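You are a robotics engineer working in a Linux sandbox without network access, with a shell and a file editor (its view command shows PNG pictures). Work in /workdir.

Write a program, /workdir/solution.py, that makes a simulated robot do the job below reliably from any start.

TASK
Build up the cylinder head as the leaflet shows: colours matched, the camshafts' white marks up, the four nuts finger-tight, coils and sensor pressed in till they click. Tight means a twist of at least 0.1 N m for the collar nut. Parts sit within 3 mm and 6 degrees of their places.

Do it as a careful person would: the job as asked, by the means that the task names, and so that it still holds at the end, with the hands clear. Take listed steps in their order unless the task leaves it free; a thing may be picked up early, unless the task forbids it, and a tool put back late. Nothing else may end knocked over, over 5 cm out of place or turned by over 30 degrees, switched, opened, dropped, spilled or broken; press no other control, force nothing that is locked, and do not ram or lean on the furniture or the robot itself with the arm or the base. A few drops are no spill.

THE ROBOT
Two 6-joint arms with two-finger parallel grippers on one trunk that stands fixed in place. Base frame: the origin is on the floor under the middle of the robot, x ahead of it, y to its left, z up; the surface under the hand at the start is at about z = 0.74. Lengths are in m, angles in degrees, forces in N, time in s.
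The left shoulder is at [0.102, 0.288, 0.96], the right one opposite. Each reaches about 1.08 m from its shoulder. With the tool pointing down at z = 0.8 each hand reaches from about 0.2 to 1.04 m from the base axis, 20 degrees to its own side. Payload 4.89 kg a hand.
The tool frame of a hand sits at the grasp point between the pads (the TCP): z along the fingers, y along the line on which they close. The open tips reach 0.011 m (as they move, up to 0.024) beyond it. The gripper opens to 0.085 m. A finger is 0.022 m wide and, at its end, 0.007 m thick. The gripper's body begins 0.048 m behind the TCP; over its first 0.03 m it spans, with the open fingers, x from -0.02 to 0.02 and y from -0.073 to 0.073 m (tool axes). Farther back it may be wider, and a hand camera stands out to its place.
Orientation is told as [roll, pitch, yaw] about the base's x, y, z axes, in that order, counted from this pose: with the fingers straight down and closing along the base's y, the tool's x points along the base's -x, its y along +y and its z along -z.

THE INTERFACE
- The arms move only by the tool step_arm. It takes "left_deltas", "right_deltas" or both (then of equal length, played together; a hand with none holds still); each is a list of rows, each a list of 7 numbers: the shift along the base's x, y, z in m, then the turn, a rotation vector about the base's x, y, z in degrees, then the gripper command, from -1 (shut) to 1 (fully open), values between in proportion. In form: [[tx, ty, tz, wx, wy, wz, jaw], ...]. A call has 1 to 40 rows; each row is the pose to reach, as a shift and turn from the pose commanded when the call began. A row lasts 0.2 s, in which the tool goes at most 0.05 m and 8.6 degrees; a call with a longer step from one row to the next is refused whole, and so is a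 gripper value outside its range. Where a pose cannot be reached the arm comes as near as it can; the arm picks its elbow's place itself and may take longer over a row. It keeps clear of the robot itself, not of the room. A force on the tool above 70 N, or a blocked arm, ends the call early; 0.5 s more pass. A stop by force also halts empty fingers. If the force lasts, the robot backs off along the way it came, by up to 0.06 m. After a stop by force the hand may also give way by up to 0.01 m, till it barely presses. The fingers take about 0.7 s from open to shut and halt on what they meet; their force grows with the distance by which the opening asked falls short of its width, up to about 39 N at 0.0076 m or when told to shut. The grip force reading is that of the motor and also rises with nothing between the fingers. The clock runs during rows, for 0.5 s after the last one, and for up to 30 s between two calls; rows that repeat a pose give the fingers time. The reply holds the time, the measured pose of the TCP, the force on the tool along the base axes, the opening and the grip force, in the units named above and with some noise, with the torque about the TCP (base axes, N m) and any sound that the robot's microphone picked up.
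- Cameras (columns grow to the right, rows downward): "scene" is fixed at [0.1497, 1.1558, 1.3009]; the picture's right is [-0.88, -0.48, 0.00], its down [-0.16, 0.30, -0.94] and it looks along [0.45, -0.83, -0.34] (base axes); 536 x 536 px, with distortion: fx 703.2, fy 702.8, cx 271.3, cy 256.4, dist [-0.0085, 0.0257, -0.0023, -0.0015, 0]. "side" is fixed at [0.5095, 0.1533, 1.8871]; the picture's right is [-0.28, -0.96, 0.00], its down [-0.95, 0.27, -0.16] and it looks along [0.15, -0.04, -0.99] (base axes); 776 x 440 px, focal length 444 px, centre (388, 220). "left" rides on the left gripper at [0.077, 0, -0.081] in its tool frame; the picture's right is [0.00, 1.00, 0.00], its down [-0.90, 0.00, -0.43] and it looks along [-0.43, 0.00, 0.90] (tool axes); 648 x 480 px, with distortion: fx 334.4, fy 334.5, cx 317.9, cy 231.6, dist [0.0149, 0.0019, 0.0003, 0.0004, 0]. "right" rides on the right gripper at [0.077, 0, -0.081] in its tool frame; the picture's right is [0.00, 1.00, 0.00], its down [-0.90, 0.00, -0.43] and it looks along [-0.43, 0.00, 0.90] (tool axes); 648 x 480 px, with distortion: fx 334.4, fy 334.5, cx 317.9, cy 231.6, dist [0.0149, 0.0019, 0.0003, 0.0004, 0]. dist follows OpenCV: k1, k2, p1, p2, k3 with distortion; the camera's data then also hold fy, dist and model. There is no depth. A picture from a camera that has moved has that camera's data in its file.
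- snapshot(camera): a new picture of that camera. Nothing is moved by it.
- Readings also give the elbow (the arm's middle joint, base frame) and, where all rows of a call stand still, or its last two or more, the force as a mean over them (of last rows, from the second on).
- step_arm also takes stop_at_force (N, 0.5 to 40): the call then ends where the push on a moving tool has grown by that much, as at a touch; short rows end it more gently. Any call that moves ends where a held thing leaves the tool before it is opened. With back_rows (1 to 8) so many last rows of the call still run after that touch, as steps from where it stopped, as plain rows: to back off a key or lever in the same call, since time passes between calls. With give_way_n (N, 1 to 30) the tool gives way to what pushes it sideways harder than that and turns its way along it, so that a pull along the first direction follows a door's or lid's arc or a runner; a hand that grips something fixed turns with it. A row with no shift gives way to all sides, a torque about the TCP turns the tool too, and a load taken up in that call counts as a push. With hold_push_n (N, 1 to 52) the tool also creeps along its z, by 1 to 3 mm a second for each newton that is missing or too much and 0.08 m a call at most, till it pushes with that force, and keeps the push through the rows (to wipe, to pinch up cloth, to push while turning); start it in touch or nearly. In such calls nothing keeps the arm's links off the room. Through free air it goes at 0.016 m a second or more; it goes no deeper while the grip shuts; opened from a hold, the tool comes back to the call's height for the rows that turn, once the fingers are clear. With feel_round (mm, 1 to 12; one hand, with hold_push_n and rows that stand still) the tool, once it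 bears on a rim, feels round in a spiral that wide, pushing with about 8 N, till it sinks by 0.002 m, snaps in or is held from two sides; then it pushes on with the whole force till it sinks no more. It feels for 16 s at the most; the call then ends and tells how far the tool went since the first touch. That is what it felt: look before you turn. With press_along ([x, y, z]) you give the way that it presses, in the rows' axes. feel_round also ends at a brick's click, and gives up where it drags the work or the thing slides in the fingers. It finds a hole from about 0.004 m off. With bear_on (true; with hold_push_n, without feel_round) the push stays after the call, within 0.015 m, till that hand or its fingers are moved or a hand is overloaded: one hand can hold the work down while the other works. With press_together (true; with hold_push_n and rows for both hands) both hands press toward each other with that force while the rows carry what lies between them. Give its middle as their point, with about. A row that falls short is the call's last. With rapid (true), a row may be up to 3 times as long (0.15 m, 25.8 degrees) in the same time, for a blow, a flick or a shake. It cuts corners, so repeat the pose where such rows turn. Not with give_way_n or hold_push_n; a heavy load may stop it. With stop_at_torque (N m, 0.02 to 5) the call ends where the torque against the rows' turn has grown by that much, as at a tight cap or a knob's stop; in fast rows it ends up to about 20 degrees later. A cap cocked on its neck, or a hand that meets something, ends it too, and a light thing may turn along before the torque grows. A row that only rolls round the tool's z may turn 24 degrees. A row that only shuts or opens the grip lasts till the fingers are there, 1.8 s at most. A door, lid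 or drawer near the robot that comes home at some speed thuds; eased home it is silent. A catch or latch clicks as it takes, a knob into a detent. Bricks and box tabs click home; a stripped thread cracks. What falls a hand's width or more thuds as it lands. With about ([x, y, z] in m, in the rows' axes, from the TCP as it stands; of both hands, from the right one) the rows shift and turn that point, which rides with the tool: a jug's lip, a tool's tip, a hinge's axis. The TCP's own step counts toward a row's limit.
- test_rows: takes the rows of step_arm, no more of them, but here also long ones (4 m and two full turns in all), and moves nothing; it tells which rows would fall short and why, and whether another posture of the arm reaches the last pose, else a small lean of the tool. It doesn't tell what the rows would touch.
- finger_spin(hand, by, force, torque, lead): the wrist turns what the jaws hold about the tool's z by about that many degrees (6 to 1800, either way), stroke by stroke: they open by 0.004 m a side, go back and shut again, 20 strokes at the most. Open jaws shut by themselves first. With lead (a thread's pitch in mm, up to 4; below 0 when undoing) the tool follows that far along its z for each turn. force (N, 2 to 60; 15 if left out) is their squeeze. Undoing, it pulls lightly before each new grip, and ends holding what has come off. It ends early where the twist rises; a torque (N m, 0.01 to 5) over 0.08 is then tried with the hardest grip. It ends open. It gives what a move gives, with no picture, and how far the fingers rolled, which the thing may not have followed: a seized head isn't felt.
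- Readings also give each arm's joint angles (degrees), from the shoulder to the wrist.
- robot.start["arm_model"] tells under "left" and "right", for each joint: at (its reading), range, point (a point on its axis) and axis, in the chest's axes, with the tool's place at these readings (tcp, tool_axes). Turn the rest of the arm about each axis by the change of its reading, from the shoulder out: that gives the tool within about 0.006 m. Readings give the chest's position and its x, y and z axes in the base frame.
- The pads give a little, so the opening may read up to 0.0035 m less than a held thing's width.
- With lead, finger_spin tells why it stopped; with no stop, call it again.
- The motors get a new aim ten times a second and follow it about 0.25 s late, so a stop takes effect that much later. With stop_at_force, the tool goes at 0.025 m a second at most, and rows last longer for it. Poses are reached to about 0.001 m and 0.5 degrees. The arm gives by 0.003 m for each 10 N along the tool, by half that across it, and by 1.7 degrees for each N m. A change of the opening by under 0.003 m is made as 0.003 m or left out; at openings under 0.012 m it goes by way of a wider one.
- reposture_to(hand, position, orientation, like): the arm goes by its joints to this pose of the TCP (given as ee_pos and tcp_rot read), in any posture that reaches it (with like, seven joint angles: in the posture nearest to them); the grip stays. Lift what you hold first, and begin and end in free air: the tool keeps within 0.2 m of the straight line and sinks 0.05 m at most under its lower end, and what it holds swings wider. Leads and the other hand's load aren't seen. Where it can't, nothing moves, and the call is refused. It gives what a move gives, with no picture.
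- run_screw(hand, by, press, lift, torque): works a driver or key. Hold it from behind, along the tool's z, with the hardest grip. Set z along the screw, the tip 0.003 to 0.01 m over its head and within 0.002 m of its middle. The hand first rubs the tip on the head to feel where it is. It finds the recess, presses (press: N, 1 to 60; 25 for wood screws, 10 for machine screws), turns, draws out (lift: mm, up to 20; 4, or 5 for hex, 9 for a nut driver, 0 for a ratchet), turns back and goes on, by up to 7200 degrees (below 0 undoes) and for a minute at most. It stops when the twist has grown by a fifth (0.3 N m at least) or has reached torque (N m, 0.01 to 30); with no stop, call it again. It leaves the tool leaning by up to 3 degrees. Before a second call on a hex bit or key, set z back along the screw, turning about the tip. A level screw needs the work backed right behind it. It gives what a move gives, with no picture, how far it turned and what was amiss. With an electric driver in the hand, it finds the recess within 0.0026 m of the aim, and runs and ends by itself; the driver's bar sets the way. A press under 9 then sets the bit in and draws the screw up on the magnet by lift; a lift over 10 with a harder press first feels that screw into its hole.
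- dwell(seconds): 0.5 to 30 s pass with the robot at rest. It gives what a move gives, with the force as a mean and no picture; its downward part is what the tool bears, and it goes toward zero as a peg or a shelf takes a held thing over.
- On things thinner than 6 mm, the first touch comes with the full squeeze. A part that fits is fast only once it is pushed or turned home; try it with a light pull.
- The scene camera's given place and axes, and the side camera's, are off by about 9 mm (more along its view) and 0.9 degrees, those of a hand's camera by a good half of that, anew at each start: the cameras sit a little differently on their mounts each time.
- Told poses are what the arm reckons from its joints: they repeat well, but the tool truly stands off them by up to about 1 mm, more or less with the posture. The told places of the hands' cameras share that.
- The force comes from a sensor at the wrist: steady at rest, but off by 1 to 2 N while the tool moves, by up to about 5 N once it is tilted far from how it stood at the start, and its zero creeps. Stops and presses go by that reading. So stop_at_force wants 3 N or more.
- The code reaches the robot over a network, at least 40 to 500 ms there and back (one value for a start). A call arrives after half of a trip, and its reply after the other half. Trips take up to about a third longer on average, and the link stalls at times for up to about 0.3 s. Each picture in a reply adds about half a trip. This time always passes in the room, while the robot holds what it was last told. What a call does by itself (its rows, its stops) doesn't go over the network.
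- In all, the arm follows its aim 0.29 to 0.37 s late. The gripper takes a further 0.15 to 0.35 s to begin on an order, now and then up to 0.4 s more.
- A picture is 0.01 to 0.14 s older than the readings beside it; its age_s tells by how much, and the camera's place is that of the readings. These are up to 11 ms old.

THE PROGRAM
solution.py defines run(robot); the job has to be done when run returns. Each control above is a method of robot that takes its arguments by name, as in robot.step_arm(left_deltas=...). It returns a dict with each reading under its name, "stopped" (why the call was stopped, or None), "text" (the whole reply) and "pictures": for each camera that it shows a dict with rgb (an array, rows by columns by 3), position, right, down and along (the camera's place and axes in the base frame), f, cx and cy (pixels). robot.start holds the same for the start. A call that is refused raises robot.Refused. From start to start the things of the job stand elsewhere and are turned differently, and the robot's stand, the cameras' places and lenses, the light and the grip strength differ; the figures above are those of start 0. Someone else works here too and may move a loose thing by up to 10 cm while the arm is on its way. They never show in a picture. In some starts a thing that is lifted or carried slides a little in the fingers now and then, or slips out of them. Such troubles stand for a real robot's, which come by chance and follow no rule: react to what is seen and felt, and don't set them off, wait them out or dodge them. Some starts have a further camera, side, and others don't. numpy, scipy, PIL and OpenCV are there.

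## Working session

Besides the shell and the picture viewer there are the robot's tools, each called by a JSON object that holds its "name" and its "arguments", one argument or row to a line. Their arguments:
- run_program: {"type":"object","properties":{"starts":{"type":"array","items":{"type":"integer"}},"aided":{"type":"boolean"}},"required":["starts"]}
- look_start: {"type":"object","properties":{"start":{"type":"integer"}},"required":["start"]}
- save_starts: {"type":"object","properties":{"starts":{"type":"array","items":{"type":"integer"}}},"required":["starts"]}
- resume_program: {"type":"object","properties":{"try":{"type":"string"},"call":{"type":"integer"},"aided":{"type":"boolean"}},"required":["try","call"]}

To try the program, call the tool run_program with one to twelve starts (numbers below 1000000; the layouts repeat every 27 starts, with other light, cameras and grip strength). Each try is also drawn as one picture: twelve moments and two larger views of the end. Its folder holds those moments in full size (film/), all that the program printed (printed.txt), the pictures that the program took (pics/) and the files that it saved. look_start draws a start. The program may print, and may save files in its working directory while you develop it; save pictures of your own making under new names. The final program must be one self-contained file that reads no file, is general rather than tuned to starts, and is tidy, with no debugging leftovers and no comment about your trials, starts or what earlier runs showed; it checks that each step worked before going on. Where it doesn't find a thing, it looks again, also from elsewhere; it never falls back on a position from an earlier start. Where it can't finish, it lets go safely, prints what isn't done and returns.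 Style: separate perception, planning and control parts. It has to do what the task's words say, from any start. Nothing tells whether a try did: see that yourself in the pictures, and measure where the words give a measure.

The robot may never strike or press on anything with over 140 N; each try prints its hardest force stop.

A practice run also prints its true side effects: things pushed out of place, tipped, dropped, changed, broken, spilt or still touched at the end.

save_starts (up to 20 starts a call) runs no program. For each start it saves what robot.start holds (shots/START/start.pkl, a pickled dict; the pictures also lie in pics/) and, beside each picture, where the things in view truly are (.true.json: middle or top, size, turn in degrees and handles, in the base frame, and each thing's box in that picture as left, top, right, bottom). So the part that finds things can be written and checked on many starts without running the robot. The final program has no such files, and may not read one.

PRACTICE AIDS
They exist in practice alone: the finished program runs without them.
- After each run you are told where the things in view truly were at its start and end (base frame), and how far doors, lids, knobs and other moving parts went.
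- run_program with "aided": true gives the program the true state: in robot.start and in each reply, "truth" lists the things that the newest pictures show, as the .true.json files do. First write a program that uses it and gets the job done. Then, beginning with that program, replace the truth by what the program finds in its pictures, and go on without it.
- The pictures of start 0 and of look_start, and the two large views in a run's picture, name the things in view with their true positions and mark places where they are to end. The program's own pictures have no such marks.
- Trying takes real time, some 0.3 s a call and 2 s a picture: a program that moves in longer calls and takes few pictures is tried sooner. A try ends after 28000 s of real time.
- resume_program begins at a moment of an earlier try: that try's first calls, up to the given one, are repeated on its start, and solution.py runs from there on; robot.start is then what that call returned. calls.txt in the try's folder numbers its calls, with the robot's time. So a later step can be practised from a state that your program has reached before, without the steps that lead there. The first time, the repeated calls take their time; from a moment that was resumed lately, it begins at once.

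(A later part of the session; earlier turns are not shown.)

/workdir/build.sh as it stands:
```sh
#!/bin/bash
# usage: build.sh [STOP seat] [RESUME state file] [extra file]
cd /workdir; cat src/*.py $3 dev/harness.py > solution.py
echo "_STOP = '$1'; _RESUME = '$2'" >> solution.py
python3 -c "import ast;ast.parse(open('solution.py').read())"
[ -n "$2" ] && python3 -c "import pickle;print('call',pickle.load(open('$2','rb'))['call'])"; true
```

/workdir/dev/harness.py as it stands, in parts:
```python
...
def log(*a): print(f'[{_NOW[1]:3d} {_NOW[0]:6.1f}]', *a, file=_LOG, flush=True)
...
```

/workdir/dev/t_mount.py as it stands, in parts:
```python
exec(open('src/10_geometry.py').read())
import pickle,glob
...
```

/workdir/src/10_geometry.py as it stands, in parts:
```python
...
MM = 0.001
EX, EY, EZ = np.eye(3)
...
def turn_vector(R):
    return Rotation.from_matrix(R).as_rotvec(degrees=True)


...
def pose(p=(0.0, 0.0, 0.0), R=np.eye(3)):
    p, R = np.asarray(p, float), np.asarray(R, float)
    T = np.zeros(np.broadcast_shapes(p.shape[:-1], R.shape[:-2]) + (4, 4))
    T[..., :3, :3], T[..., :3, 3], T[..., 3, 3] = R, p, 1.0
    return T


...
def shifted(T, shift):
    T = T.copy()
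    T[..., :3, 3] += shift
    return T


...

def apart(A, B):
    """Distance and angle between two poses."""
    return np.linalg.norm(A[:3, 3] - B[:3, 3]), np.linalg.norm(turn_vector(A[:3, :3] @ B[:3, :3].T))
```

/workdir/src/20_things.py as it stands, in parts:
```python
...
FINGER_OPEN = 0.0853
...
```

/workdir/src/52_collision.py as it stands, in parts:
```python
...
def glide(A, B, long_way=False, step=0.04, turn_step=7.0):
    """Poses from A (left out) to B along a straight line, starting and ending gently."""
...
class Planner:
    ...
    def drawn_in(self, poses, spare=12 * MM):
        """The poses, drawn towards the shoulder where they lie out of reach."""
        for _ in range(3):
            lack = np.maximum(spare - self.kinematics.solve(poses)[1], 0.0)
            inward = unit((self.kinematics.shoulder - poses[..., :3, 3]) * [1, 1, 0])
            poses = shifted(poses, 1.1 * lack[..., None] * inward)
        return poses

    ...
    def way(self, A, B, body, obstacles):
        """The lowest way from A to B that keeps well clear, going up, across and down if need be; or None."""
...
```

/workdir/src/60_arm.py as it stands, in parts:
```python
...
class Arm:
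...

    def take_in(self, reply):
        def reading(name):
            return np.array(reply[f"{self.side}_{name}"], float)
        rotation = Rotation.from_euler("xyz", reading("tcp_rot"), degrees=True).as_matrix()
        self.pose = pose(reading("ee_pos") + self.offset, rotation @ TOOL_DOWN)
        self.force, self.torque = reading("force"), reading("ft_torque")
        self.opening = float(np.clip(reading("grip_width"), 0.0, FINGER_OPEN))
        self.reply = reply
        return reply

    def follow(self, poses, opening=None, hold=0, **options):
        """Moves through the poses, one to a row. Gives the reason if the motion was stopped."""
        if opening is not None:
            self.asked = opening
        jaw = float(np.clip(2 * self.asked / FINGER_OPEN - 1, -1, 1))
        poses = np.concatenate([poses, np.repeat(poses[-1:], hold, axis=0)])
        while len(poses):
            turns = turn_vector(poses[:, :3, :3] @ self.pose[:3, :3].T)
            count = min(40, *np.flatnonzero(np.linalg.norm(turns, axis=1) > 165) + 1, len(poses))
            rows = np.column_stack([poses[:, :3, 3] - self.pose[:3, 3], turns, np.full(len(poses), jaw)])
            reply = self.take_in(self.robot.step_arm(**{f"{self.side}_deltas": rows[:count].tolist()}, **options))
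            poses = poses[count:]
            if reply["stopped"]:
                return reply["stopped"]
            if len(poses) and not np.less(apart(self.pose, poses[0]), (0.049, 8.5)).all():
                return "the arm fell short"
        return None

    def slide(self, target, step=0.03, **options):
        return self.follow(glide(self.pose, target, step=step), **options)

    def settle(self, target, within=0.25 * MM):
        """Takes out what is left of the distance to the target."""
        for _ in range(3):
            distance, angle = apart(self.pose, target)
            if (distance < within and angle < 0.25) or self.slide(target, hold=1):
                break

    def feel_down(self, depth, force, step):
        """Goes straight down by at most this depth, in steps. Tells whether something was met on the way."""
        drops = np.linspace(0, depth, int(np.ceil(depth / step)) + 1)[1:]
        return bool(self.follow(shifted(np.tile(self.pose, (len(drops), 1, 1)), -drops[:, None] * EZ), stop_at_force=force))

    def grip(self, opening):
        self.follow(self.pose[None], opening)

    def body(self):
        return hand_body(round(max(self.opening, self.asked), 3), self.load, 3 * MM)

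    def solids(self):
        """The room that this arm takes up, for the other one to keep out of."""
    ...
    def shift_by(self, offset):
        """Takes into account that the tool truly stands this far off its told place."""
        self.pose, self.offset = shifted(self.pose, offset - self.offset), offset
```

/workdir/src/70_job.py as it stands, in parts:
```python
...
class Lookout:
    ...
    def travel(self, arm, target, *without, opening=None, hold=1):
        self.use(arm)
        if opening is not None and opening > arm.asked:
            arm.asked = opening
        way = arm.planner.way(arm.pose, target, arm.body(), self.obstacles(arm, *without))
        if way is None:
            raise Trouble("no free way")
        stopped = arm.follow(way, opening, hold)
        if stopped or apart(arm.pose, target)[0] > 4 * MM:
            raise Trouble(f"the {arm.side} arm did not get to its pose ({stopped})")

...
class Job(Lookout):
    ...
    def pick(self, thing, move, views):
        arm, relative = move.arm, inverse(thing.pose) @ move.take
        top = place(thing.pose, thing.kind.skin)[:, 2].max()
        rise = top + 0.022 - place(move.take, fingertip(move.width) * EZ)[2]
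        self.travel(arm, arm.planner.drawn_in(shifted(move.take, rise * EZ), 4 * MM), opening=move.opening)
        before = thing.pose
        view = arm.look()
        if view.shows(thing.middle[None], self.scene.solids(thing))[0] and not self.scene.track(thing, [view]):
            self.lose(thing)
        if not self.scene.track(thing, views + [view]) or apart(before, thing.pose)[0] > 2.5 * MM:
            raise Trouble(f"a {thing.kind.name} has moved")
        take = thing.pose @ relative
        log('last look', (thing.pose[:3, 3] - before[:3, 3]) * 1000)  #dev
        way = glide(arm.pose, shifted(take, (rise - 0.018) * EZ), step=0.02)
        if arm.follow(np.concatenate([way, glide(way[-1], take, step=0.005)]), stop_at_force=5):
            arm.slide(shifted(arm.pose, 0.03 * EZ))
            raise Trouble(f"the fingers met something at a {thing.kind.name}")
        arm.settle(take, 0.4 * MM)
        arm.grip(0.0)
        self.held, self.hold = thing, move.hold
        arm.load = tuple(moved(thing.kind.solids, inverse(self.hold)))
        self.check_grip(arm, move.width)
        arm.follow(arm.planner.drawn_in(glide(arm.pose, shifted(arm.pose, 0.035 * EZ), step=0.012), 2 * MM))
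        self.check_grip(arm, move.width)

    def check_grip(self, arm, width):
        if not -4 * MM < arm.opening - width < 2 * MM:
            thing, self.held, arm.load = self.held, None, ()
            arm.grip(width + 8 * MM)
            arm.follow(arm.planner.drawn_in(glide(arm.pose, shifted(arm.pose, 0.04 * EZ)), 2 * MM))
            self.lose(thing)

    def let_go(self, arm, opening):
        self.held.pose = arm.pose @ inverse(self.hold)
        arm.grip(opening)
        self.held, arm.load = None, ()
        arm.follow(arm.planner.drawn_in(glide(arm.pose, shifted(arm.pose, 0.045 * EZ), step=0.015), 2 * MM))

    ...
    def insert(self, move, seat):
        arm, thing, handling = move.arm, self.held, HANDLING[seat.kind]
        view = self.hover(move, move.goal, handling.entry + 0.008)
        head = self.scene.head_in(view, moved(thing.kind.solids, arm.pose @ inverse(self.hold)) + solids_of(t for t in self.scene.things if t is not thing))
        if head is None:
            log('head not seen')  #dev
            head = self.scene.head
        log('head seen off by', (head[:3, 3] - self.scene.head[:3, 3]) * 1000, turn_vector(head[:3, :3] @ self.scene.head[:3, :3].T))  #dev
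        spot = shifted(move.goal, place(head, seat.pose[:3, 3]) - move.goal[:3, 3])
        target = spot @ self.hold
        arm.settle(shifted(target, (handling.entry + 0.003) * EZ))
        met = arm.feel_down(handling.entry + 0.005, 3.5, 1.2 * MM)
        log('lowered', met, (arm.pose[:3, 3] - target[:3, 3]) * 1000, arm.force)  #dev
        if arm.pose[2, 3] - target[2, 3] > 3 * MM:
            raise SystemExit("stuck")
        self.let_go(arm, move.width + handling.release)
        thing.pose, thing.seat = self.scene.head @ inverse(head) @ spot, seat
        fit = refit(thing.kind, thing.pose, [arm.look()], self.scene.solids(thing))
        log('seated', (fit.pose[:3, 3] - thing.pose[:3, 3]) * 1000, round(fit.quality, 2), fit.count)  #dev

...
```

```bash
cd /workdir && cat src/50_kinematics.py src/52_collision.py src/54_views.py src/56_grasps.py dev/harness.py
```

```text
class Kinematics:
    """Closed-form inverse kinematics of one arm, with the elbow up."""

    JOINTS = [0, 1, 3, 4, 5, 6]

    def __init__(self, start, side):
        model = start["arm_model"][side]
        chest = pose(start["chest position"], np.array(start["chest axes"]).T)
        points = place(chest, np.array(model["point"])[self.JOINTS])
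        axes = np.array(model["axis"])[self.JOINTS] @ chest[:3, :3].T
        tool = chest @ pose(model["tcp"], np.array(model["tool_axes"]).T)
        across, along_tool = axes[1], tool[:3, 2]
        flat = points - np.outer(points @ across, across)
        self.shoulder = points[0]
        self.limits = np.array(model["range"])[self.JOINTS]
        self.upper = np.linalg.norm(flat[2] - flat[1])
        self.fore = np.linalg.norm(flat[3] - flat[2])
        self.tool_length = (tool[:3, 3] - points[4]) @ along_tool
        wrist = tool[:3, 3] - self.tool_length * along_tool
        self.offset = (wrist - self.shoulder) @ across
        self.wrist_link = np.linalg.norm(wrist - points[4])
        self.branch = np.sign(np.cross(along_tool, across) @ (wrist - points[4]))
        self.signs = np.sign([axes[0][2], 1.0, axes[2] @ across, axes[3] @ across,
                              axes[4] @ (wrist - points[4]), axes[5] @ along_tool])
        self.zero = np.array(model["at"])[self.JOINTS] - self.signs * self._angles(tool)[0]

    def _angles(self, T):
        along_tool = T[..., :3, 2]
        wrist = T[..., :3, 3] - self.tool_length * along_tool
        out = wrist - self.shoulder
        radius = np.maximum(np.hypot(out[..., 0], out[..., 1]), abs(self.offset) + MM)
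        azimuth = np.arctan2(out[..., 1], out[..., 0]) - np.arcsin(self.offset / radius)
        ahead = np.stack([np.cos(azimuth), np.sin(azimuth), 0 * azimuth], -1)
        across = np.cross(EZ, ahead)
        link = self.branch * unit(np.cross(along_tool, across))
        end = out - self.wrist_link * link
        x, z = dot(end, ahead), end[..., 2]
        span = np.hypot(x, z)
        bend = np.arccos(np.clip((span ** 2 - self.upper ** 2 - self.fore ** 2) / (2 * self.upper * self.fore), -1, 1))
        upper = np.arctan2(x, z) - np.arctan2(self.fore * np.sin(bend), self.upper + self.fore * np.cos(bend))
        link_pitch = np.arctan2(-link[..., 2], dot(link, ahead)) + np.pi / 2
        angles = np.stack([np.degrees(azimuth), np.degrees(upper), np.degrees(bend), np.degrees(link_pitch - upper - bend),
                           signed_angle(across, along_tool, link), signed_angle(link, T[..., :3, 0], along_tool)], -1)
        elbow = self.shoulder + self.upper * (np.sin(upper)[..., None] * ahead + np.cos(upper)[..., None] * EZ)
        fore_end = self.shoulder + x[..., None] * ahead + z[..., None] * EZ
        return angles, self.upper + self.fore - span, np.stack([elbow, fore_end, self.shoulder + end, wrist], -2)

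    def solve(self, T):
        """Joint angles, the reach to spare, and the points elbow, forearm's end, first and second wrist."""
        angles, spare, points = self._angles(T)
        joints = self.zero + self.signs * angles
        joints[..., 5] = wrap(joints[..., 5])
        return joints, spare, points


class Body:
    """Clusters of surface points that ride with the tool, each with the gap it wants to keep."""

    CLUSTER = 16

    def __init__(self, groups):
        clusters, gaps = [], []
        for solids, step, gap in groups:
            pending = [solid.skin(step) for solid in solids]
            while pending:
                points = pending.pop()
                if len(points) > self.CLUSTER:
                    order = np.argsort(points[:, np.argmax(np.ptp(points, axis=0))], kind="stable")
                    pending += np.array_split(points[order], 2)
                else:
                    clusters.append(np.resize(points, (self.CLUSTER, 3)))
                    gaps.append(gap)
        self.points, self.gaps = np.array(clusters), np.array(gaps)
        self.centres = self.points.mean(1)
        self.radii = np.linalg.norm(self.points - self.centres[:, None], axis=-1).max(1)

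    def clearance(self, poses, obstacles, cap=8 * MM):
        """For each tool pose, the room left beyond the wanted gaps, told up to cap."""
        result = np.full(len(poses), cap)
        centres = place(poses, self.centres)
        margins = self.radii + self.gaps + cap
        for obstacle, near in neighbours(centres, margins, obstacles):
            rows, clusters = np.nonzero((obstacle.distance(centres[:, near]) < margins[near]) & (result > -5 * MM)[:, None])
            distances = obstacle.distance(place(poses[rows], self.points[near[clusters]]))
            np.minimum.at(result, rows, distances.min(-1, initial=1.0) - self.gaps[near[clusters]])
        return result


def neighbours(tracks, margins, obstacles):
    """Each obstacle that may come within the margins of some tracks (poses x tracks x 3), with those tracks."""
    low, high = tracks.min(0, initial=9.0) - margins[:, None], tracks.max(0, initial=-9.0) + margins[:, None]
    bounds = np.array([obstacle.bounds for obstacle in obstacles]).reshape(-1, 2, 3)
    near = ((bounds[:, None, 0] < high) & (bounds[:, None, 1] > low)).all(-1)
    return [(obstacles[i], np.flatnonzero(near[i])) for i in np.flatnonzero(near.any(1))]


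@lru_cache(maxsize=64)
def hand_body(opening, load=(), load_gap=0.0):
    tips, links, body = hand_solids(opening)
    return Body([(tips, 4.5 * MM, 0.8 * MM), (links, 8 * MM, 2.5 * MM), (body, 11 * MM, 5 * MM),
                 (load, 7 * MM, load_gap)])


def lean_and_spin(R):
    """A tool orientation as its lean from straight down (a rotation vector) and its spin about the vertical."""
    lean = swing(-EZ, R[:3, 2])
    return turn_vector(lean), heading((lean.T @ R[:3, :3] @ TOOL_DOWN)[:, 0])


def tool_rotation(lean, spin):
    return Rotation.from_rotvec(lean, degrees=True).as_matrix() @ turn(EZ, spin) @ TOOL_DOWN


def glide(A, B, long_way=False, step=0.04, turn_step=7.0):
    """Poses from A (left out) to B along a straight line, starting and ending gently."""
    (lean_a, spin_a), (lean_b, spin_b) = lean_and_spin(A), lean_and_spin(B)
    spin = wrap(spin_b - spin_a)
    spin -= 360.0 * np.sign(spin) * long_way
    rows = max(np.linalg.norm(B[:3, 3] - A[:3, 3]) / step,
               np.hypot(np.linalg.norm(lean_b - lean_a), 1.15 * spin) / turn_step)
    speeds = np.ones(1) if rows < 0.3 else np.r_[0.5, np.ones(int(np.ceil(rows)) - 1), 0.5]
    share = np.cumsum(speeds)[:, None] / speeds.sum()
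    return pose(A[:3, 3] + share * (B[:3, 3] - A[:3, 3]),
                tool_rotation(lean_a + share * (lean_b - lean_a), spin_a + share[:, 0] * spin))


class Planner:
    """Finds poses and ways that one arm can take among the obstacles."""

    WRIST_RADIUS = 0.075

    def __init__(self, kinematics):
        self.kinematics = kinematics

    def reaches(self, poses, spare=6 * MM):
        joints, left, _ = self.kinematics.solve(poses)
        limits = self.kinematics.limits
        inside = ((joints > limits[:, 0] + 4) & (joints < limits[:, 1] - 4)).all(-1)
        return inside & (left > spare) & (left < 0.5) & (np.abs(joints[..., 4] - 90) < 66)

    def clearance(self, poses, body, obstacles, cap=8 * MM):
        """Room round the hand, its load and the wrist at each pose."""
        joints = self.kinematics.solve(poses)[2]
        links = np.concatenate([joints, (joints[:, 1:] + joints[:, :-1]) / 2], axis=1)
        result = body.clearance(poses, obstacles, cap)
        for obstacle, near in neighbours(links, np.full(links.shape[1], self.WRIST_RADIUS + cap), obstacles):
            result = np.minimum(result, obstacle.distance(links[:, near]).min(-1) - self.WRIST_RADIUS)
        return result

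    def drawn_in(self, poses, spare=12 * MM):
        """The poses, drawn towards the shoulder where they lie out of reach."""
        for _ in range(3):
            lack = np.maximum(spare - self.kinematics.solve(poses)[1], 0.0)
            inward = unit((self.kinematics.shoulder - poses[..., :3, 3]) * [1, 1, 0])
            poses = shifted(poses, 1.1 * lack[..., None] * inward)
        return poses

    def leg(self, A, B):
        """A straight way from A to B on which the wrist turns the way that its stop allows, or None."""
        spare = min(12 * MM, *self.kinematics.solve(np.array([A, B]))[1])
        for long_way in (False, True):
            poses = self.drawn_in(glide(A, B, long_way), spare)
            joints = self.kinematics.solve(np.concatenate([A[None], poses]))[0]
            if np.abs(np.diff(joints, axis=0)).max() < 60 and np.abs(joints[:, 5]).max() < 174.5:
                return poses
        return None

    def way(self, A, B, body, obstacles):
        """The lowest way from A to B that keeps well clear, going up, across and down if need be; or None."""
        ends = self.clearance(np.array([A, B]), body, obstacles, 0.02)
        low = min(A[2, 3], B[2, 3])
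        for height in (None, *np.arange(max(A[2, 3], B[2, 3]), low + 0.4, 0.035)):
            stops = [A, B]
            if height is not None:
                stops[1:1] = [self.drawn_in(shifted(T, (height - T[2, 3]) * EZ)) for T in (A, B) if height > T[2, 3] + MM]
            legs = [self.leg(a, b) for a, b in zip(stops, stops[1:])]
            if any(leg is None for leg in legs):
                continue
            poses = np.concatenate(legs)
            checked = halved(halved(np.concatenate([A[None], poses])))
            gone = np.linalg.norm(checked[:, None, :3, 3] - np.array([A[:3, 3], B[:3, 3]]), axis=-1)
            wanted = np.minimum(np.min(ends - 1.5 * MM + np.maximum(gone - 0.04, 0) / 6, axis=1), 0.012)
            if (self.clearance(checked, body, obstacles, 0.02) >= wanted).all():
                return poses
        return None


def halved(poses):
    """A way with a further pose in the middle of each step."""
    middles = (poses[1:] + poses[:-1]) / 2
    middles[:, :3, :3] = Rotation.from_matrix(middles[:, :3, :3]).as_matrix()
    result = np.empty((2 * len(poses) - 1, 4, 4))
    result[::2], result[1::2] = poses, middles
    return result


def orientations(leans, spin_step=20):
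    """Tool orientations with each of these leans, in eight directions, and with spins all round."""
    vectors = [lean * turn(EZ, way) @ EX for lean in leans for way in range(0, 360, 45 if lean else 360)]
    spins = np.arange(-180.0, 180.0, spin_step)
    return tool_rotation(np.repeat(vectors, len(spins), axis=0), np.tile(spins, len(vectors)))


VIEW_TURNS = orientations((0, 14, 28, 42))
VIEW_AIM = unit([0.0, -0.12, 1.0])


def best_view(arm, target, distances, obstacles, slant=10.0, wrist=None, avoid=()):
    """The tool pose from which the arm's camera best sees the target, and its cost; or None.

    slant is the wanted angle of the view from the vertical, wrist the wanted angle of the last
    joint, and avoid lists camera places that the view should differ from.
    """
    turns = np.tile(VIEW_TURNS, (len(distances), 1, 1))
    distance = np.repeat(distances, len(VIEW_TURNS))
    sight = turns @ arm.mount[:3, :3] @ VIEW_AIM
    eyes = target - sight * distance[:, None]
    poses = pose(eyes - turns @ arm.mount[:3, 3], turns)
    wrists = arm.kinematics.solve(poses)[0][:, 5]
    wanted = arm.kinematics.solve(arm.pose)[0][5] if wrist is None else wrist
    cost = (np.abs(angle_between(sight, -EZ) - slant) / 10 + angle_between(turns[:, :, 2], -EZ) / 40
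            + np.abs(wrists - wanted) / (120 if wrist is None else 15) + np.abs(distance - distances[0]) / 0.04)
    for eye in avoid:
        cost += np.maximum(30 - angle_between(sight, target - eye), 0) / 4
    order = np.argsort(cost)
    order = order[arm.planner.reaches(poses[order], 15 * MM)]
    body = arm.body()
    for batch in np.array_split(order, len(order) // 40 + 1):
        for i in batch[arm.planner.clearance(poses[batch], body, obstacles, 0.02) > 0.012] if len(batch) else ():
            if not hidden(eyes[i], (target - 0.02 * sight[i])[None], [s for s in obstacles if s.distance(target) > 0]).any():
                return poses[i], cost[i]
    return None


def grasp(point, pitch, width, cost, lead=0.0, aside=0.0, frame=np.eye(3)):
    """A way to hold a part: the tool's pose in the part's frame, the part's width there and a cost.

    The pads close along the frame's y, and the fingers point along its -z, turned by pitch about y.
    The fingertips reach lead mm beyond the point, and the point lies aside mm off their middle.
    """
    R = frame @ turn(EY, pitch) @ TOOL_DOWN
    return pose(np.array(point) * MM + R @ [-aside * MM, 0, lead * MM - fingertip(width * MM)], R), width * MM, cost


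def upright_grasps(width, lows, pitches):
    """Grasps of a round part from above, with the fingertips' lower corners at these heights and costs."""
    return [grasp((0, 0, low + (11 - abs(aside)) * abs(np.sin(np.radians(pitch)))), pitch, width,
                  cost + (pitch / 22) ** 2, aside=aside)
            for low, cost in lows for pitch in pitches for aside in [np.clip(pitch / 6, -6, 6)]]


def both_ways(angles):
    return sorted({sign * angle for angle in angles for sign in (-1, 1)})


class Handling:
    """How a kind of part is held. spins are the turns about its z that leave it as it is."""

    def __init__(self, grasps, spins, entry, fair, skews=(0,), release=6.0, free_turn=False):
        holds, widths, costs = zip(*grasps)
        self.holds, self.widths, self.costs = np.array(holds), np.array(widths), np.array(costs)
        self.spins, self.entry, self.skews = pose(R=turn(EZ, np.array(spins, float))), entry * MM, np.array(skews, float)
        self.fair, self.release, self.free_turn = fair, release * MM, free_turn


ALL_ROUND = range(0, 360, 15)
SIDEWAYS = turn(EY, 90)


def tappet_handling(width):
    grasps = upright_grasps(width, [(16.3, 0.0), (8, 0.3)], both_ways([0, 12, 24, 36, 46]))
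    return Handling(grasps + [grasp((0, 0, 12), pitch, width, 3.0, 6) for pitch in both_ways([90])], ALL_ROUND, 15, 2.8)


def camshaft_handling():
    return Handling([grasp((0, 0, 0), pitch, 18.4, (wrap(roll) / 30) ** 2 + (pitch / 14) ** 2 + (8 - lead) / 6, lead,
                           frame=turn(EZ, roll) @ SIDEWAYS @ turn(EZ, flip))
                     for roll in both_ways([0, 5, 10, 16, 24, 34, 46, 60]) for pitch in both_ways([0, 5, 15])
                     for flip in (0, 180) for lead in (7, 4.5)], [0], 10, 4.0, release=3.5)


def bridge_handling():
    return Handling([grasp((0, along, low + 11 * abs(np.sin(np.radians(pitch)))), pitch, 20,
                           (pitch / 22) ** 2 + abs(along) / 25 + low / 15, frame=turn(EZ, 90))
                     for pitch in both_ways([0, 12, 24, 36]) for along in both_ways([0, 22]) for low in (12.3, 8, 4)],
                    [0, 180], STUD_TOP - WALL_TOP, 3.6, both_ways([0, 8, 16]))


def stem_handling(width, start, middle, entry):
    """For a part that lies on the bench and goes upright into a hole."""
    grasps = [grasp((0, 0, start), pitch, width, (pitch / 40) ** 2) for pitch in both_ways([0, 15, 30, 37, 45, 52])]
    grasps += [grasp((0, 0, middle), pitch, width, 1.0, 5) for pitch in both_ways([65, 78, 90, 102, 115, 128])]
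    return Handling(grasps, ALL_ROUND, entry, 4.8)


HANDLING = {TAPPETS["blue"]: tappet_handling(28), TAPPETS["red"]: tappet_handling(25),
            CAMSHAFTS["blue"]: camshaft_handling(), CAMSHAFTS["red"]: camshaft_handling(), BRIDGE: bridge_handling(),
            NUT: Handling(upright_grasps(14.4, [(5, 0.0)], both_ways([0, 12, 24, 36, 46])), ALL_ROUND, 3, 3.0, free_turn=True),
            SENSOR: stem_handling(23.6, 24.5, 29, 20), COIL: stem_handling(30, 78, 85, 40)}


class Move:
    """A planned transfer of a part by one arm: the tool's pose in the part's frame at both ends."""

    def __init__(self, arm, cost, hold, width, take, opening, goal):
        self.arm, self.cost, self.hold, self.width = arm, cost, hold, width
        self.take, self.opening, self.goal = take, opening, goal


def rate(arm, poses, opening, obstacles, rise):
    """The costs of coming down to these tool poses from this much higher; infinite where it can't be done."""
    planner, body = arm.planner, hand_body(round(opening, 3))
    costs = np.full(len(poses), np.inf)
    lean = angle_between(poses[:, :3, 2], -EZ)
    keep = np.flatnonzero((lean < 66) & planner.reaches(poses) & planner.reaches(shifted(poses, rise * EZ), 2 * MM))
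    room = np.full(len(poses), 4 * MM)
    for height in np.unique([0.0, 0.008, 0.018, 0.032, 0.05, max(rise, 0.05)]):
        if len(keep):
            path = planner.drawn_in(shifted(poses[keep], height * EZ), 2 * MM)
            room[keep] = np.minimum(room[keep], planner.clearance(path, body, obstacles, 4 * MM))
            keep = keep[room[keep] > -1.2 * MM]
    joints, spare, _ = arm.kinematics.solve(poses[keep])
    costs[keep] = (lean[keep] / 50 + (1 - room[keep] / (4 * MM)) / 2 + np.maximum(-room[keep], 0) / MM
                   + np.maximum(0.04 - spare, 0) / 0.06
                   + np.abs(joints[:, 5]) / 400 + np.maximum(np.abs(joints[:, 5]) - 150, 0) / 40)
    return costs


class Choices:
    """The cheapest tool pose for each way to hold a part that lies at T, worked out when first asked for."""

    def __init__(self, arm, kind, T, obstacles, taking, seated=False):
        self.arm, self.handling, self.T, self.obstacles = arm, HANDLING[kind], T, obstacles
        self.taking, self.seated, self.known = taking, seated, {}
        self.own = moved(kind.solids, T)

    def __getitem__(self, style):
        if style not in self.known:
            self.known[style] = self.taken(style) if self.taking else self.left(style)
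        return self.known[style]

    def taken(self, style):
        handling, width = self.handling, self.handling.widths[style]
        pads = pose((fingertip(width) - 4 * MM) * EZ)
        skews = pads @ pose(R=turn(EX, handling.skews)) @ inverse(pads)
        spins = np.repeat(handling.spins, len(skews), axis=0)
        poses = self.T @ spins @ handling.holds[style] @ np.tile(skews, (len(handling.spins), 1, 1))
        extra = np.tile((handling.skews / 9) ** 2, len(handling.spins))
        options = []
        for gap, cost in ((16 * MM, 0.0), (9 * MM, 0.6)):
            costs = rate(self.arm, poses, width + gap, self.obstacles + self.own, 0.02) + extra + cost
            best = np.argmin(costs)
            options.append((costs[best], self.T @ spins[best], poses[best], width + gap))
            if costs[best] < 1.0:
                break
        return min(options, key=lambda option: option[0])

    def left(self, style):
        handling, hold = self.handling, self.handling.holds[style]
        poses = self.T @ handling.spins @ hold
        rise = handling.entry + 0.012 if self.seated else 0.02
        costs = rate(self.arm, poses, handling.widths[style] + handling.release, self.obstacles, rise)
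        costs += self.seated * (angle_between(poses[:, :3, 2], -EZ) / 50) ** 2
        if self.seated and handling.free_turn:
            costs += np.abs(self.arm.kinematics.solve(poses)[0][:, 5]) / 100 + (np.inf if abs(hold[2, 2]) < 0.999 else 0)
        best = np.argmin(costs)
        return costs[best], self.T @ handling.spins[best]


def cheapest_move(picks, drops, limit=np.inf):
    """The cheapest transfer between two sets of choices of one arm, or None."""
    handling, best = picks.handling, None
    for style in np.argsort(handling.costs, kind="stable"):
        cost = handling.costs[style]
        if cost >= limit:
            break
        if cost + drops[style][0] < limit and cost + drops[style][0] + picks[style][0] < limit:
            limit = cost + drops[style][0] + picks[style][0]
            _, T, take, opening = picks[style]
            best = Move(picks.arm, limit, handling.holds[style], handling.widths[style], take, opening, drops[style][1])
    return best


def plan_move(scene, arms, thing, seat):
    """The transfer that brings a part to its seat, or else to a place on the bench from which it gets there better.

    Gives the move and whether it ends at the seat; None if the part can't be taken.
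    """
    kind, obstacles = thing.kind, scene.obstacles(thing)
    picks = {arm: Choices(arm, kind, thing.pose, obstacles, True) for arm in arms}
    seats = {arm: Choices(arm, kind, seat, obstacles, False, True) for arm in arms}

    def cheapest(sources, targets, limit):
        best = None
        for arm in arms:
            best = cheapest_move(sources[arm], targets[arm], best.cost - 0.3 if best else limit) or best
        return best

    direct = cheapest(picks, seats, np.inf)
    if direct and direct.cost < HANDLING[kind].fair:
        return direct, True
    best, total = None, direct.cost - 1.0 if direct else np.inf
    for T in stopovers(scene, arms, thing):
        first = cheapest(picks, {arm: Choices(arm, kind, T, obstacles, False) for arm in arms}, np.inf)
        second = first and cheapest({arm: Choices(arm, kind, T, obstacles, True) for arm in arms}, seats, total)
        if second and second.cost + first.cost / 5 < total:
            best, total = first, second.cost + first.cost / 5
            if second.cost < HANDLING[kind].fair - 1.0:
                break
    return (best, False) if best else direct and (direct, True)


def stopovers(scene, arms, thing):
    """Poses on free parts of the bench in which a part may be put down, the handiest first."""
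    kind = thing.kind
    rest = kind.rests[1 if kind in CAMSHAFTS.values() else 0]
    spots = scene.free_spots(0.035)
    if not len(spots):
        return
    reach = np.array([np.linalg.norm((spots - arm.kinematics.shoulder)[:, :2], axis=1) for arm in arms])
    solids = scene.solids(thing)
    room = np.min([solid.distance(spots + 0.01 * EZ) for solid in solids], axis=0)
    costs = np.abs(reach.max(0) - 0.6) / 0.15 - np.minimum(room, 0.09) / 0.03
    for _ in range(5):
        spot = spots[np.argmin(costs)]
        costs[np.linalg.norm(spots - spot, axis=1) < 0.08] += 10
        for yaw in [0] if rest[2, 2] > 0.9 and kind is not BRIDGE else range(0, 360, 45):
            T = pose(spot, turn(EZ, yaw)) @ pose(-place(rest, kind.middle) * [1, 1, 0]) @ rest
            points = place(T, kind.skin)
            if (min(solid.distance(points).min() for solid in solids) > 0.015
                    and all(cv2.pointPolygonTest(scene.bench, tuple(p[:2]), True) > 0.02 for p in points[::5])):
                yield T


class Seat:
    """A part's place in the head."""

    def __init__(self, name, kind, x, y, z, R=np.eye(3)):
        self.name, self.kind, self.pose = name, kind, pose(np.array([x, y, z]) * MM, R)


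def assembly_steps():
    """The seats in the leaflet's order."""
    steps = [Seat(f"{colour} tappet {i + 1}", TAPPETS[colour], x, ROW_Y[colour], -15)
             for colour in ROW_Y for i, x in enumerate(BORE_X)]
    steps += [Seat(f"{colour} camshaft", CAMSHAFTS[colour], 0, ROW_Y[colour], WALL_TOP, np.array([EZ, -EY, EX]).T)
              for colour in ROW_Y]
    steps += [Seat(f"bridge {i + 1}", BRIDGE, x, 0, WALL_TOP) for i, x in enumerate(WALL_X)]
    steps += [Seat(f"nut {i + 1}", NUT, x, y, WALL_TOP + 20) for i, (x, y, _) in enumerate(grid(WALL_X, STUD_Y, [0]))]
    steps += [Seat("sensor", SENSOR, 0, 0, BOSS_TOP - 20)]
    return steps + [Seat(f"coil {i + 1}", COIL, x, 0, -35) for i, x in enumerate(WELL_X)]




# ---- development harness ----
import pickle as _pk, time as _tm, traceback as _tb, os as _os
np.set_printoptions(precision=2, suppress=True, linewidth=220)
_LOG = open('log.txt', 'w'); _REC = []; _T0 = _tm.time(); _NOW = [0.0, 0]
def log(*a): print(f'[{_NOW[1]:3d} {_NOW[0]:6.1f}]', *a, file=_LOG, flush=True)
class _Robot:
    def __init__(s, r): s._r = r; s.start = r.start; s.Refused = r.Refused; s.truth = r.start.get('truth'); s.last = r.start
    def __getattr__(s, name):
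        f = getattr(s._r, name)
        def call(**kw):
            try: rep = f(**kw)
            except s.Refused as e:
                _NOW[1] += 1; log('    . REFUSED', name, e); raise
            _NOW[1] += 1; _NOW[0] = rep.get('time_s', _NOW[0]); s.last = rep; s.truth = rep.get('truth') or s.truth
            if name not in ('snapshot', 'test_rows'):
                h = kw.get('hand') or ('left' if 'left_deltas' in kw else 'right' if 'right_deltas' in kw else (_JOB[0].active or _JOB[0].arms[0]).side)
                extra = [l for l in rep['text'].split('\n') if l and not l.startswith(('time_s', 'left_', 'right_', 'chest', 'left joints', 'right joints'))]
                rows = kw.get(h + '_deltas')
                log('    .', name.replace('step_arm', ''), h[0], len(rows) if rows else '', {k: (np.round(v, 2).tolist()) for k, v in kw.items() if 'deltas' not in k and k != 'hand'} or '', (np.array(rep[h + '_ee_pos']) * 1000).round(1), np.array(rep[h + '_tcp_rot']), 'F', np.array(rep[h + '_force']), 'T', np.array(rep[h + '_ft_torque']), 'w', round(rep[h + '_grip_width'] * 1000, 1), rep[h + '_finger_force'], ' | '.join(extra))
            return rep
        return call
_look = Arm.look
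def _look2(self):
    v = _look(self); v.index = len(_REC); j = _JOB[0]
    _REC.append(dict(side=self.side, tool=self.pose, opening=self.opening, mount=self.mount, gains=self.gains, call=_NOW[1], head=j.scene and j.scene.head, hold=j.hold if j.held else None, held=j.held and j.held.kind.name,
                     things=[(t.kind.name, t.pose, t.seat and t.seat.name) for t in j.scene.things if t is not j.held] if j.scene else []))
    _pk.dump(_REC, open('rec.pkl', 'wb')); log('    . look', self.side, v.index)
    return v
Arm.look = _look2
_JOB = [None]; _init = Job.__init__; _fill = Job.fill; _survey = Job.survey
_KINDS = {k.name: k for k in PARTS + [LEAFLET, BLOCK, CRADLE]}
def _init2(self, robot): _JOB[0] = self; _init(self, robot)
def _save(j, name):
    _pk.dump(dict(call=_NOW[1], start=j.robot.start, head=j.scene.head, bench=j.scene.bench, active=j.active and j.active.side, used=[a.side for a in j.arms],
                  things=[(t.kind.name, t.pose, t.seat and t.seat.name) for t in j.scene.things],
                  arms={a.side: dict(mount=a.mount, gains=a.gains, offset=a.offset, asked=a.asked, pose=a.pose, opening=a.opening) for a in j.all_arms}), open(f'state_{name}.pkl', 'wb'))
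def _fill2(self, seat):
    if any(t.seat and t.seat.name == seat.name for t in self.scene.things): return
    _save(self, seat.name.replace(' ', '')); log('#### STATE before', seat.name, 'call', _NOW[1], 'real', round(_tm.time() - _T0))
    if seat.name == globals().get('_STOP'): raise SystemExit('stop')
    return _fill(self, seat)
def _survey2(self):
    if not globals().get('_RESUME'):
        _survey(self); log('found', {k: k2.count - self.scene.missing(k2) for k, k2 in _KINDS.items() if self.scene.missing(k2)} or 'all', 'head', self.scene.head[:3, 3] * 1000, [a.offset * 1000 for a in self.arms]); return
    st = _STATE; seats = {s.name: s for s in assembly_steps()}; _NOW[1] = st['call']
    self.scene = Scene(st['head']); self.scene.bench = st['bench']; self.unknown = []
    for k, T, s in st['things']:
        self.scene.things.append(Thing(_KINDS[k], T)); self.scene.things[-1].seat = seats.get(s)
    for a in self.all_arms:
        a.__dict__.update(st['arms'][a.side])
        if a.side == st['active']: self.active = a
    self.arms = [a for a in self.all_arms if a.side in st['used']]
Job.__init__, Job.fill, Job.survey = _init2, _fill2, _survey2
_run = run
def run(robot):
    global _STATE
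    r = _Robot(robot)
    if globals().get('_RESUME'): _STATE = _pk.load(open(_RESUME, 'rb')); r.start = _STATE['start']
    try: _run(r)
    except BaseException:
        log(_tb.format_exc()); print(_tb.format_exc()[-300:])
    log('real time', round(_tm.time() - _T0), 'cpu', round(_tm.process_time()))
```

```bash
cd /workdir && python3 - <<'E'
import re
s=open('src/60_arm.py').read()
a=s.index('    def follow('); b=s.index('    def body(')
s=s[:a]+'''    def follow(self, poses, opening=None, hold=0, **options):
        """Moves through the poses, one to a row. Gives the reason if the motion was stopped."""
        if opening is not None:
            self.asked = opening
        jaw = float(np.clip(2 * self.asked / FINGER_OPEN - 1, -1, 1))
        poses = np.concatenate([poses, np.repeat(poses[-1:], hold, axis=0)])
        while len(poses):
            turns = turn_vector(poses[:, :3, :3] @ self.aim[:3, :3].T)
            count = min(40, *np.flatnonzero(np.linalg.norm(turns, axis=1) > 165) + 1, len(poses))
            rows = np.column_stack([poses[:, :3, 3] - self.aim[:3, 3], turns, np.full(len(poses), jaw)])
            reply = self.robot.step_arm(**{f"{self.side}_deltas": rows[:count].tolist()}, **options)
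            self.take_in(reply, None if reply["stopped"] else poses[count - 1])
            poses = poses[count:]
            if reply["stopped"]:
                return reply["stopped"]
            if len(poses) and not np.less(apart(self.aim, poses[0]), (0.049, 8.5)).all():
                return "the arm fell short"
        return None

    def slide(self, target, step=0.03, **options):
        return self.follow(glide(self.aim, target, step=step), **options)

    def rise(self, height, step=0.015):
        return self.follow(self.planner.drawn_in(glide(self.aim, shifted(self.aim, height * EZ), step=step), 2 * MM))

    def settle(self, target, within=0.35 * MM):
        """Goes to the target, and takes out the level distance that the joints' friction leaves."""
        self.slide(target, hold=1)
        for _ in range(3):
            miss = (target[:3, 3] - self.pose[:3, 3]) * [1, 1, 0]
            if np.linalg.norm(miss) < within or self.follow(shifted(self.aim, 0.6 * miss)[None]):
                break

    def feel_down(self, depth, force, step):
        """Goes straight down by at most this depth, in steps. Tells whether something was met on the way."""
        drops = np.linspace(0, depth, int(np.ceil(depth / step)) + 1)[1:]
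        return bool(self.follow(shifted(np.tile(self.aim, (len(drops), 1, 1)), -drops[:, None] * EZ), stop_at_force=force))

    def press(self, force, rows=3, **options):
        """Pushes straight down with this force."""
        return self.follow(self.aim[None], hold=rows - 1, hold_push_n=force, press_along=[0, 0, -1], **options)

    def grip(self, opening):
        self.follow(self.aim[None], opening)

'''+s[b:]
s=s.replace('''    def take_in(self, reply):
''','''    def take_in(self, reply, aim=None):
        """Keeps the readings. Rows count from the commanded pose, which is not told: aim is the estimate of it."""
''').replace('''        self.reply = reply
        return reply
''','''        self.reply = reply
        if aim is None or not np.less(apart(aim, self.pose), (1.6 * MM, 1.0)).all():
            aim = self.pose
        self.aim = between(aim, self.pose, 0.15)
''').replace('''self.pose, self.offset = shifted(self.pose, offset - self.offset), offset''','''self.pose, self.aim = shifted(np.array([self.pose, self.aim]), offset - self.offset)
        self.offset = offset''')
open('src/60_arm.py','w').write(s)
s=open('src/10_geometry.py').read()
s=s.replace('''def apart(A, B):''','''def between(A, B, share):
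    """The pose that lies this share of the way from A to B."""
    step = Rotation.from_rotvec(share * turn_vector(B[:3, :3] @ A[:3, :3].T), degrees=True).as_matrix()
    return pose(A[:3, 3] + share * (B[:3, 3] - A[:3, 3]), step @ A[:3, :3])


def apart(A, B):''')
open('src/10_geometry.py','w').write(s)
s=open('src/70_job.py').read()
s=s.replace("arm.planner.way(arm.pose,","arm.planner.way(arm.aim,")
s=s.replace("way = glide(arm.pose, shifted(take","way = glide(arm.aim, shifted(take")
s=s.replace("arm.slide(shifted(arm.pose, 0.03 * EZ))","arm.rise(0.03)")
s=s.replace("        arm.settle(take, 0.4 * MM)\n","")
s=s.replace("arm.follow(arm.planner.drawn_in(glide(arm.pose, shifted(arm.pose, 0.035 * EZ), step=0.012), 2 * MM))","arm.rise(0.035, 0.012)")
s=s.replace("arm.follow(arm.planner.drawn_in(glide(arm.pose, shifted(arm.pose, 0.04 * EZ)), 2 * MM))","arm.rise(0.04)")
s=s.replace("arm.follow(arm.planner.drawn_in(glide(arm.pose, shifted(arm.pose, 0.045 * EZ), step=0.015), 2 * MM))","arm.rise(0.045)")
s=s.replace('''        met = arm.feel_down(handling.entry + 0.005, 3.5, 1.2 * MM)
        log('lowered', met, (arm.pose[:3, 3] - target[:3, 3]) * 1000, arm.force)  #dev
''','''        met = arm.feel_down(handling.entry + 0.007, 9, 2 * MM)
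        log('lowered', met, (arm.pose[:3, 3] - target[:3, 3]) * 1000, arm.force)  #dev
        if arm.pose[2, 3] - target[2, 3] > 2 * MM:
            arm.press(12, feel_round=3)
            log('felt round', (arm.pose[:3, 3] - target[:3, 3]) * 1000, arm.force)  #dev
''')
open('src/70_job.py','w').write(s)
s=open('dev/harness.py').read()
s=s.replace("pose=a.pose, opening","pose=a.pose, aim=a.aim, opening").replace("        a.__dict__.update(st['arms'][a.side])\n","        a.__dict__.update(st['arms'][a.side]); a.aim = st['arms'][a.side].get('aim', a.pose)\n")
open('dev/harness.py','w').write(s)
E
./build.sh "nut 1" /workdir/runs/007_start0/state_bluetappet3.pkl
```

```text
call 82
```

{"name": "resume_program", "arguments": {
  "try": "007_start0",
  "call": 82
}}

```text
start 0: the program ran to its end; ended at 455 s after 166 calls; force stops 0; side effects: none; picture: runs/009_start0/film.png
truly, at the start (base frame, m): red-dot tappet middle [0.651, 0.185, 0.752], turned 75.0 degrees; red-dot tappet middle [0.661, 0.016, 0.752], turned 11.0 degrees; red-dot tappet middle [0.622, 0.405, 0.752], turned 56.0 degrees; red-dot tappet middle [0.704, 0.218, 0.752], turned -57.0 degrees; red-band camshaft middle [0.783, 0.305, 0.771], turned -89.0 degrees; blue-dot tappet middle [0.682, 0.331, 0.752], turned 171.0 degrees; blue-dot tappet middle [0.593, 0.116, 0.752], turned -51.0 degrees; blue-dot tappet middle [0.635, -0.077, 0.752], turned -2.0 degrees; blue-dot tappet middle [0.626, 0.353, 0.752], turned -116.0 degrees; blue-band camshaft middle [0.855, 0.306, 0.771], turned -89.0 degrees; bearing bridge middle [0.79, -0.2, 0.75], turned -98.0 degrees; bearing bridge middle [1.009, -0.29, 0.75], turned 139.0 degrees; collar nut middle [0.636, -0.193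, 0.747], turned -139.0 degrees; collar nut middle [0.925, 0.041, 0.747], turned -25.0 degrees; collar nut middle [0.932, -0.07, 0.747], turned -103.0 degrees; collar nut middle [0.87, -0.365, 0.747], turned -38.0 degrees
truly, at the end (base frame, m): red-dot tappet middle [0.729, 0.053, 0.803], turned 24.0 degrees; red-dot tappet middle [0.729, 0.087, 0.803], turned -82.0 degrees; red-dot tappet middle [0.729, -0.003, 0.803], turned -11.0 degrees; red-dot tappet middle [0.729, -0.037, 0.803], turned -161.0 degrees; red-band camshaft middle [0.729, 0.017, 0.829], turned -90.0 degrees; blue-dot tappet middle [0.801, 0.053, 0.803], turned 111.0 degrees; blue-dot tappet middle [0.801, -0.037, 0.803], turned 11.0 degrees; blue-dot tappet middle [0.801, 0.087, 0.803], turned 68.0 degrees; blue-dot tappet middle [0.801, -0.003, 0.803], turned 158.0 degrees; blue-band camshaft middle [0.801, 0.017, 0.829], turned -90.0 degrees; bearing bridge middle [0.765, 0.115, 0.839], turned -90.0 degrees; bearing bridge middle [0.765, -0.065, 0.839], turned 90.0 degrees; collar nut middle [0.636, -0.193, 0.747], turned -139.0 degrees; collar nut middle [0.925, 0.041, 0.747], turned -25.0 degrees; collar nut middle [0.932, -0.07, 0.747], turned -103.0 degrees; collar nut middle [0.87, -0.365, 0.747], turned -38.0 degrees
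run(r)
         ~~~~^^^
  File "solution.py", line 1880, in run
    job.fill(seat)
    ~~~~~~~~^^^^^^
  File "solution.py", line 1922, in _fill2
    if seat.name == globals().get('_STOP'): raise SystemExit('stop')
                                            ^^^^^^^^^^^^^^^^^^^^^^^^
SystemExit: stop
```

```bash
cd /workdir && grep -v '    \. ' runs/009_start0/log.txt | cut -c1-200 | head -100
```

```text
[ 82    0.0] #### STATE before blue tappet 3 call 82 real 55
[ 85  177.2] inspected blue tappet [681.33 331.5  739.97] moved [-0.21  0.89 -0.01] [0. 0. 1.]
[ 85  177.2] == blue tappet 3 left cost 0.4 final True lean 0
[ 87  179.8] last look [ 0.04  0.21 -0.55]
[ 92  189.4] in hand [ 0.16  0.16 -0.13  0.03 -0.1  -0.  ] q 0.55 46 doubt [0.4  0.11 0.52 0.34 0.8  0.4 ]
[ 92  189.4] head seen off by [ 0.07 -0.21  0.  ] [-0.13 -0.15  0.08]
[ 97  196.3] lowered False [ 0.21 -0.35 -0.37] [-1.3  0.8  7.1]
[100  200.2] seated [0.63 0.05 0.01] 0.5 54
[100  200.2] #### STATE before blue tappet 4 call 100 real 82
[102  204.7] inspected blue tappet [625.29 353.5  740.06] moved [-0.62  0.67 -0.01] [0. 0. 1.]
[102  204.7] == blue tappet 4 left cost 0.5 final True lean 0
[104  207.0] last look [ 0.07 -0.06 -0.26]
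[109  217.8] in hand [ 0.13  0.06 -0.1   0.04  1.03  0.  ] q 0.54 47 doubt [0.43 0.11 0.54 0.36 0.82 0.4 ]
[109  217.8] head seen off by [-0.13 -0.21  0.12] [-0.09 -0.32  0.08]
[111  222.0] lowered False [ 0.2  -0.24 -0.13] [-1.9  0.4  7.1]
[114  225.4] seated [-0.02  0.06  0.01] 0.41 54
[114  225.4] #### STATE before red tappet 1 call 114 real 102
[116  228.8] inspected red tappet [661.06  16.67 740.29] moved [-0.51  0.42 -0.01] [0. 0. 1.]
[116  228.8] == red tappet 1 left cost 0.9 final True lean 0
[118  231.2] last look [ 0.15  0.04 -0.3 ]
[123  242.6] in hand [-0.36  0.16 -0.31  0.07  0.74 -0.  ] q 0.74 46 doubt [0.41 0.09 0.51 0.33 0.82 0.4 ]
[123  242.6] head seen off by [0.07 0.06 0.2 ] [ 0.03 -0.11  0.05]
[128  249.5] lowered False [ 0.03 -0.19 -0.31] [ 0.  -1.9  5.9]
[131  253.4] seated [ 0.09  0.42 -0.  ] 0.7 54
[131  253.4] #### STATE before red tappet 2 call 131 real 126
[133  257.1] inspected red tappet [650.72 186.14 740.08] moved [-0.46  0.66 -0.01] [0. 0. 1.]
[133  257.1] == red tappet 2 left cost 0.5 final True lean 0
[137  261.1] TROUBLE a red tappet was not where it had been
[139  263.5] inspected red tappet [703.82 218.64 739.99] moved [-0.72  0.66  0.  ] [-0. -0.  1.]
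[139  263.5] == red tappet 2 left cost 0.5 final True lean 0
[141  265.8] last look [ 0.11  0.05 -0.08]
[146  277.6] in hand [ 0.41  0.14 -0.1  -0.04 -0.32 -0.  ] q 0.61 46 doubt [0.42 0.1  0.53 0.34 0.95 0.4 ]
[146  277.6] head seen off by [-0.06  0.12  0.06] [-0.15 -0.05  0.01]
[148  281.8] lowered False [ 0.23 -0.13 -0.16] [-2.   1.2  7.8]
[151  285.2] seated [ 0.35  0.09 -0.01] 0.7 54
[151  285.2] #### STATE before red tappet 3 call 151 real 152
[153  290.8] inspected red tappet [666.37 269.97 740.13] moved [-0.5   0.09 -0.01] [-0. -0.  1.]
[153  290.8] == red tappet 3 left cost 0.4 final True lean 0
[155  293.1] last look [-0.04 -0.01 -0.46]
[160  302.7] in hand [-0.33 -0.03 -0.21 -0.03 -0.51 -0.  ] q 0.5 46 doubt [0.46 0.11 0.58 0.37 0.94 0.4 ]
[160  302.7] head seen off by [0.15 0.07 0.08] [ 0.07 -0.03  0.13]
[165  310.1] lowered True [-0.21 -0.03 -0.05] [-0.2  0.3  0.6]
[168  313.1] seated [ 0.54 -0.1   0.01] 0.57 54
[168  313.1] #### STATE before red tappet 4 call 168 real 176
[170  316.6] inspected red tappet [621.66 405.78 740.07] moved [-0.6   0.47 -0.  ] [0. 0. 1.]
[170  316.6] == red tappet 4 left cost 0.4 final True lean 0
[172  318.5] last look [ 0.08  0.32 -0.44]
[177  328.7] in hand [-0.17  0.02 -0.16  0.01  0.86  0.  ] q 0.48 46 doubt [0.45 0.12 0.56 0.36 0.93 0.4 ]
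[177  328.7] head seen off by [-0.19  0.11  0.15] [-0.17 -0.07  0.03]
[179  332.9] lowered False [ 0.32 -0.28 -0.3 ] [-1.6  0.6  7.7]
[182  336.3] seated [-0.29  0.17  0.06] 0.51 54
[182  336.3] #### STATE before blue camshaft call 182 real 195
[186  343.1] inspected blue camshaft [855.21 314.62 772.1 ] moved [ 0.07  0.5  -0.45] [ 1.   -0.01 -0.01]
[186  343.1] == blue camshaft left cost 2.6 final True lean 9
[188  346.6] last look [ 0.03  0.   -0.11]
[193  357.2] in hand [-0.21  0.13  0.73 -0.01 -0.84  0.1 ] q 0.49 98 doubt [0.07 0.08 0.14 0.4  0.17 0.08]
[193  357.2] head seen off by [0.38 0.03 0.14] [-0.04 -0.28  0.08]
[197  363.1] lowered True [-0.44 -0.23 -0.02] [ 0.3 -0.2 -2.1]
[200  366.4] seated [0.36 0.33 1.04] 0.56 128
[200  366.4] #### STATE before red camshaft call 200 real 222
[204  373.4] inspected red camshaft [782.97 313.16 771.3 ] moved [-0.38  0.59 -1.28] [ 1.    0.01 -0.  ]
[204  373.4] == red camshaft left cost 2.2 final True lean 16
[206  377.7] last look [0.   0.15 0.12]
[211  388.6] in hand [ 0.1   0.07 -0.19 -0.   -0.96 -0.01] q 0.49 92 doubt [0.07 0.08 0.14 0.4  0.2  0.08]
[211  388.6] head seen off by [-0.    0.21  0.37] [-0.12 -0.01  0.03]
[216  396.4] lowered True [-0.11  0.11  0.15] [-1.8  0.  -2.8]
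[219  399.6] seated [-0.04  0.46  0.79] 0.7 129
[219  399.6] #### STATE before bridge 1 call 219 real 254
[222  408.7] inspected bridge [ 790.25 -199.45  740.28] moved [0.52 0.4  0.09] [ 0. -0.  1.]
[222  408.7] == bridge 1 right cost 0.6 final True lean 0
[224  410.8] last look [ 0.06 -0.12 -0.2 ]
[229  420.8] in hand [ 0.42  0.17  0.15  0.04 -0.88 -0.03] q 0.72 73 doubt [0.11 0.08 0.3  0.39 0.28 0.06]
[229  420.8] head seen off by [-0.14  0.04  0.23] [-0.01 -0.05 -0.  ]
[231  426.6] lowered False [ 0.1   0.44 -0.39] [0.2 0.8 7.5]
[234  430.1] seated [0.28 0.59 0.13] 0.82 67
[234  430.1] #### STATE before bridge 2 call 234 real 279
[236  434.3] inspected bridge [1009.49 -289.62  740.38] moved [0.26 0.01 0.21] [-0.01  0.01  1.  ]
[236  434.3] == bridge 2 right cost 2.9 final True lean 12
[238  436.7] last look [-0.12 -0.15  0.65]
[243  445.4] in hand [-0.28  0.11  0.44 -0.   -0.36  0.07] q 0.7 74 doubt [0.17 0.06 0.39 0.39 0.25 0.11]
[243  445.4] head seen off by [-0.26  0.24 -0.02] [0.04 0.07 0.01]
[245  451.5] lowered True [-0.15 -0.3   1.1 ] [-1.3  0.9  1. ]
[248  454.9] seated [-0.58  0.18 -0.06] 0.78 73
[248  454.9] #### STATE before nut 1 call 248 real 302
[248  454.9] Traceback (most recent call last):
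  File "solution.py", line 1941, in run
    try: _run(r)
         ~~~~^^^
  File "solution.py", line 1880, in run
    job.fill(seat)
    ~~~~~~~~^^^^^^
  File "solution.py", line 1922, in _fill2
    if seat.name == globals().get('_STOP'): raise SystemExit('stop')
                                            ^^^^^^^^^^^^^^^^^^^^^^^^
SystemExit: stop

[248  454.9] real time 302 cpu 12
```

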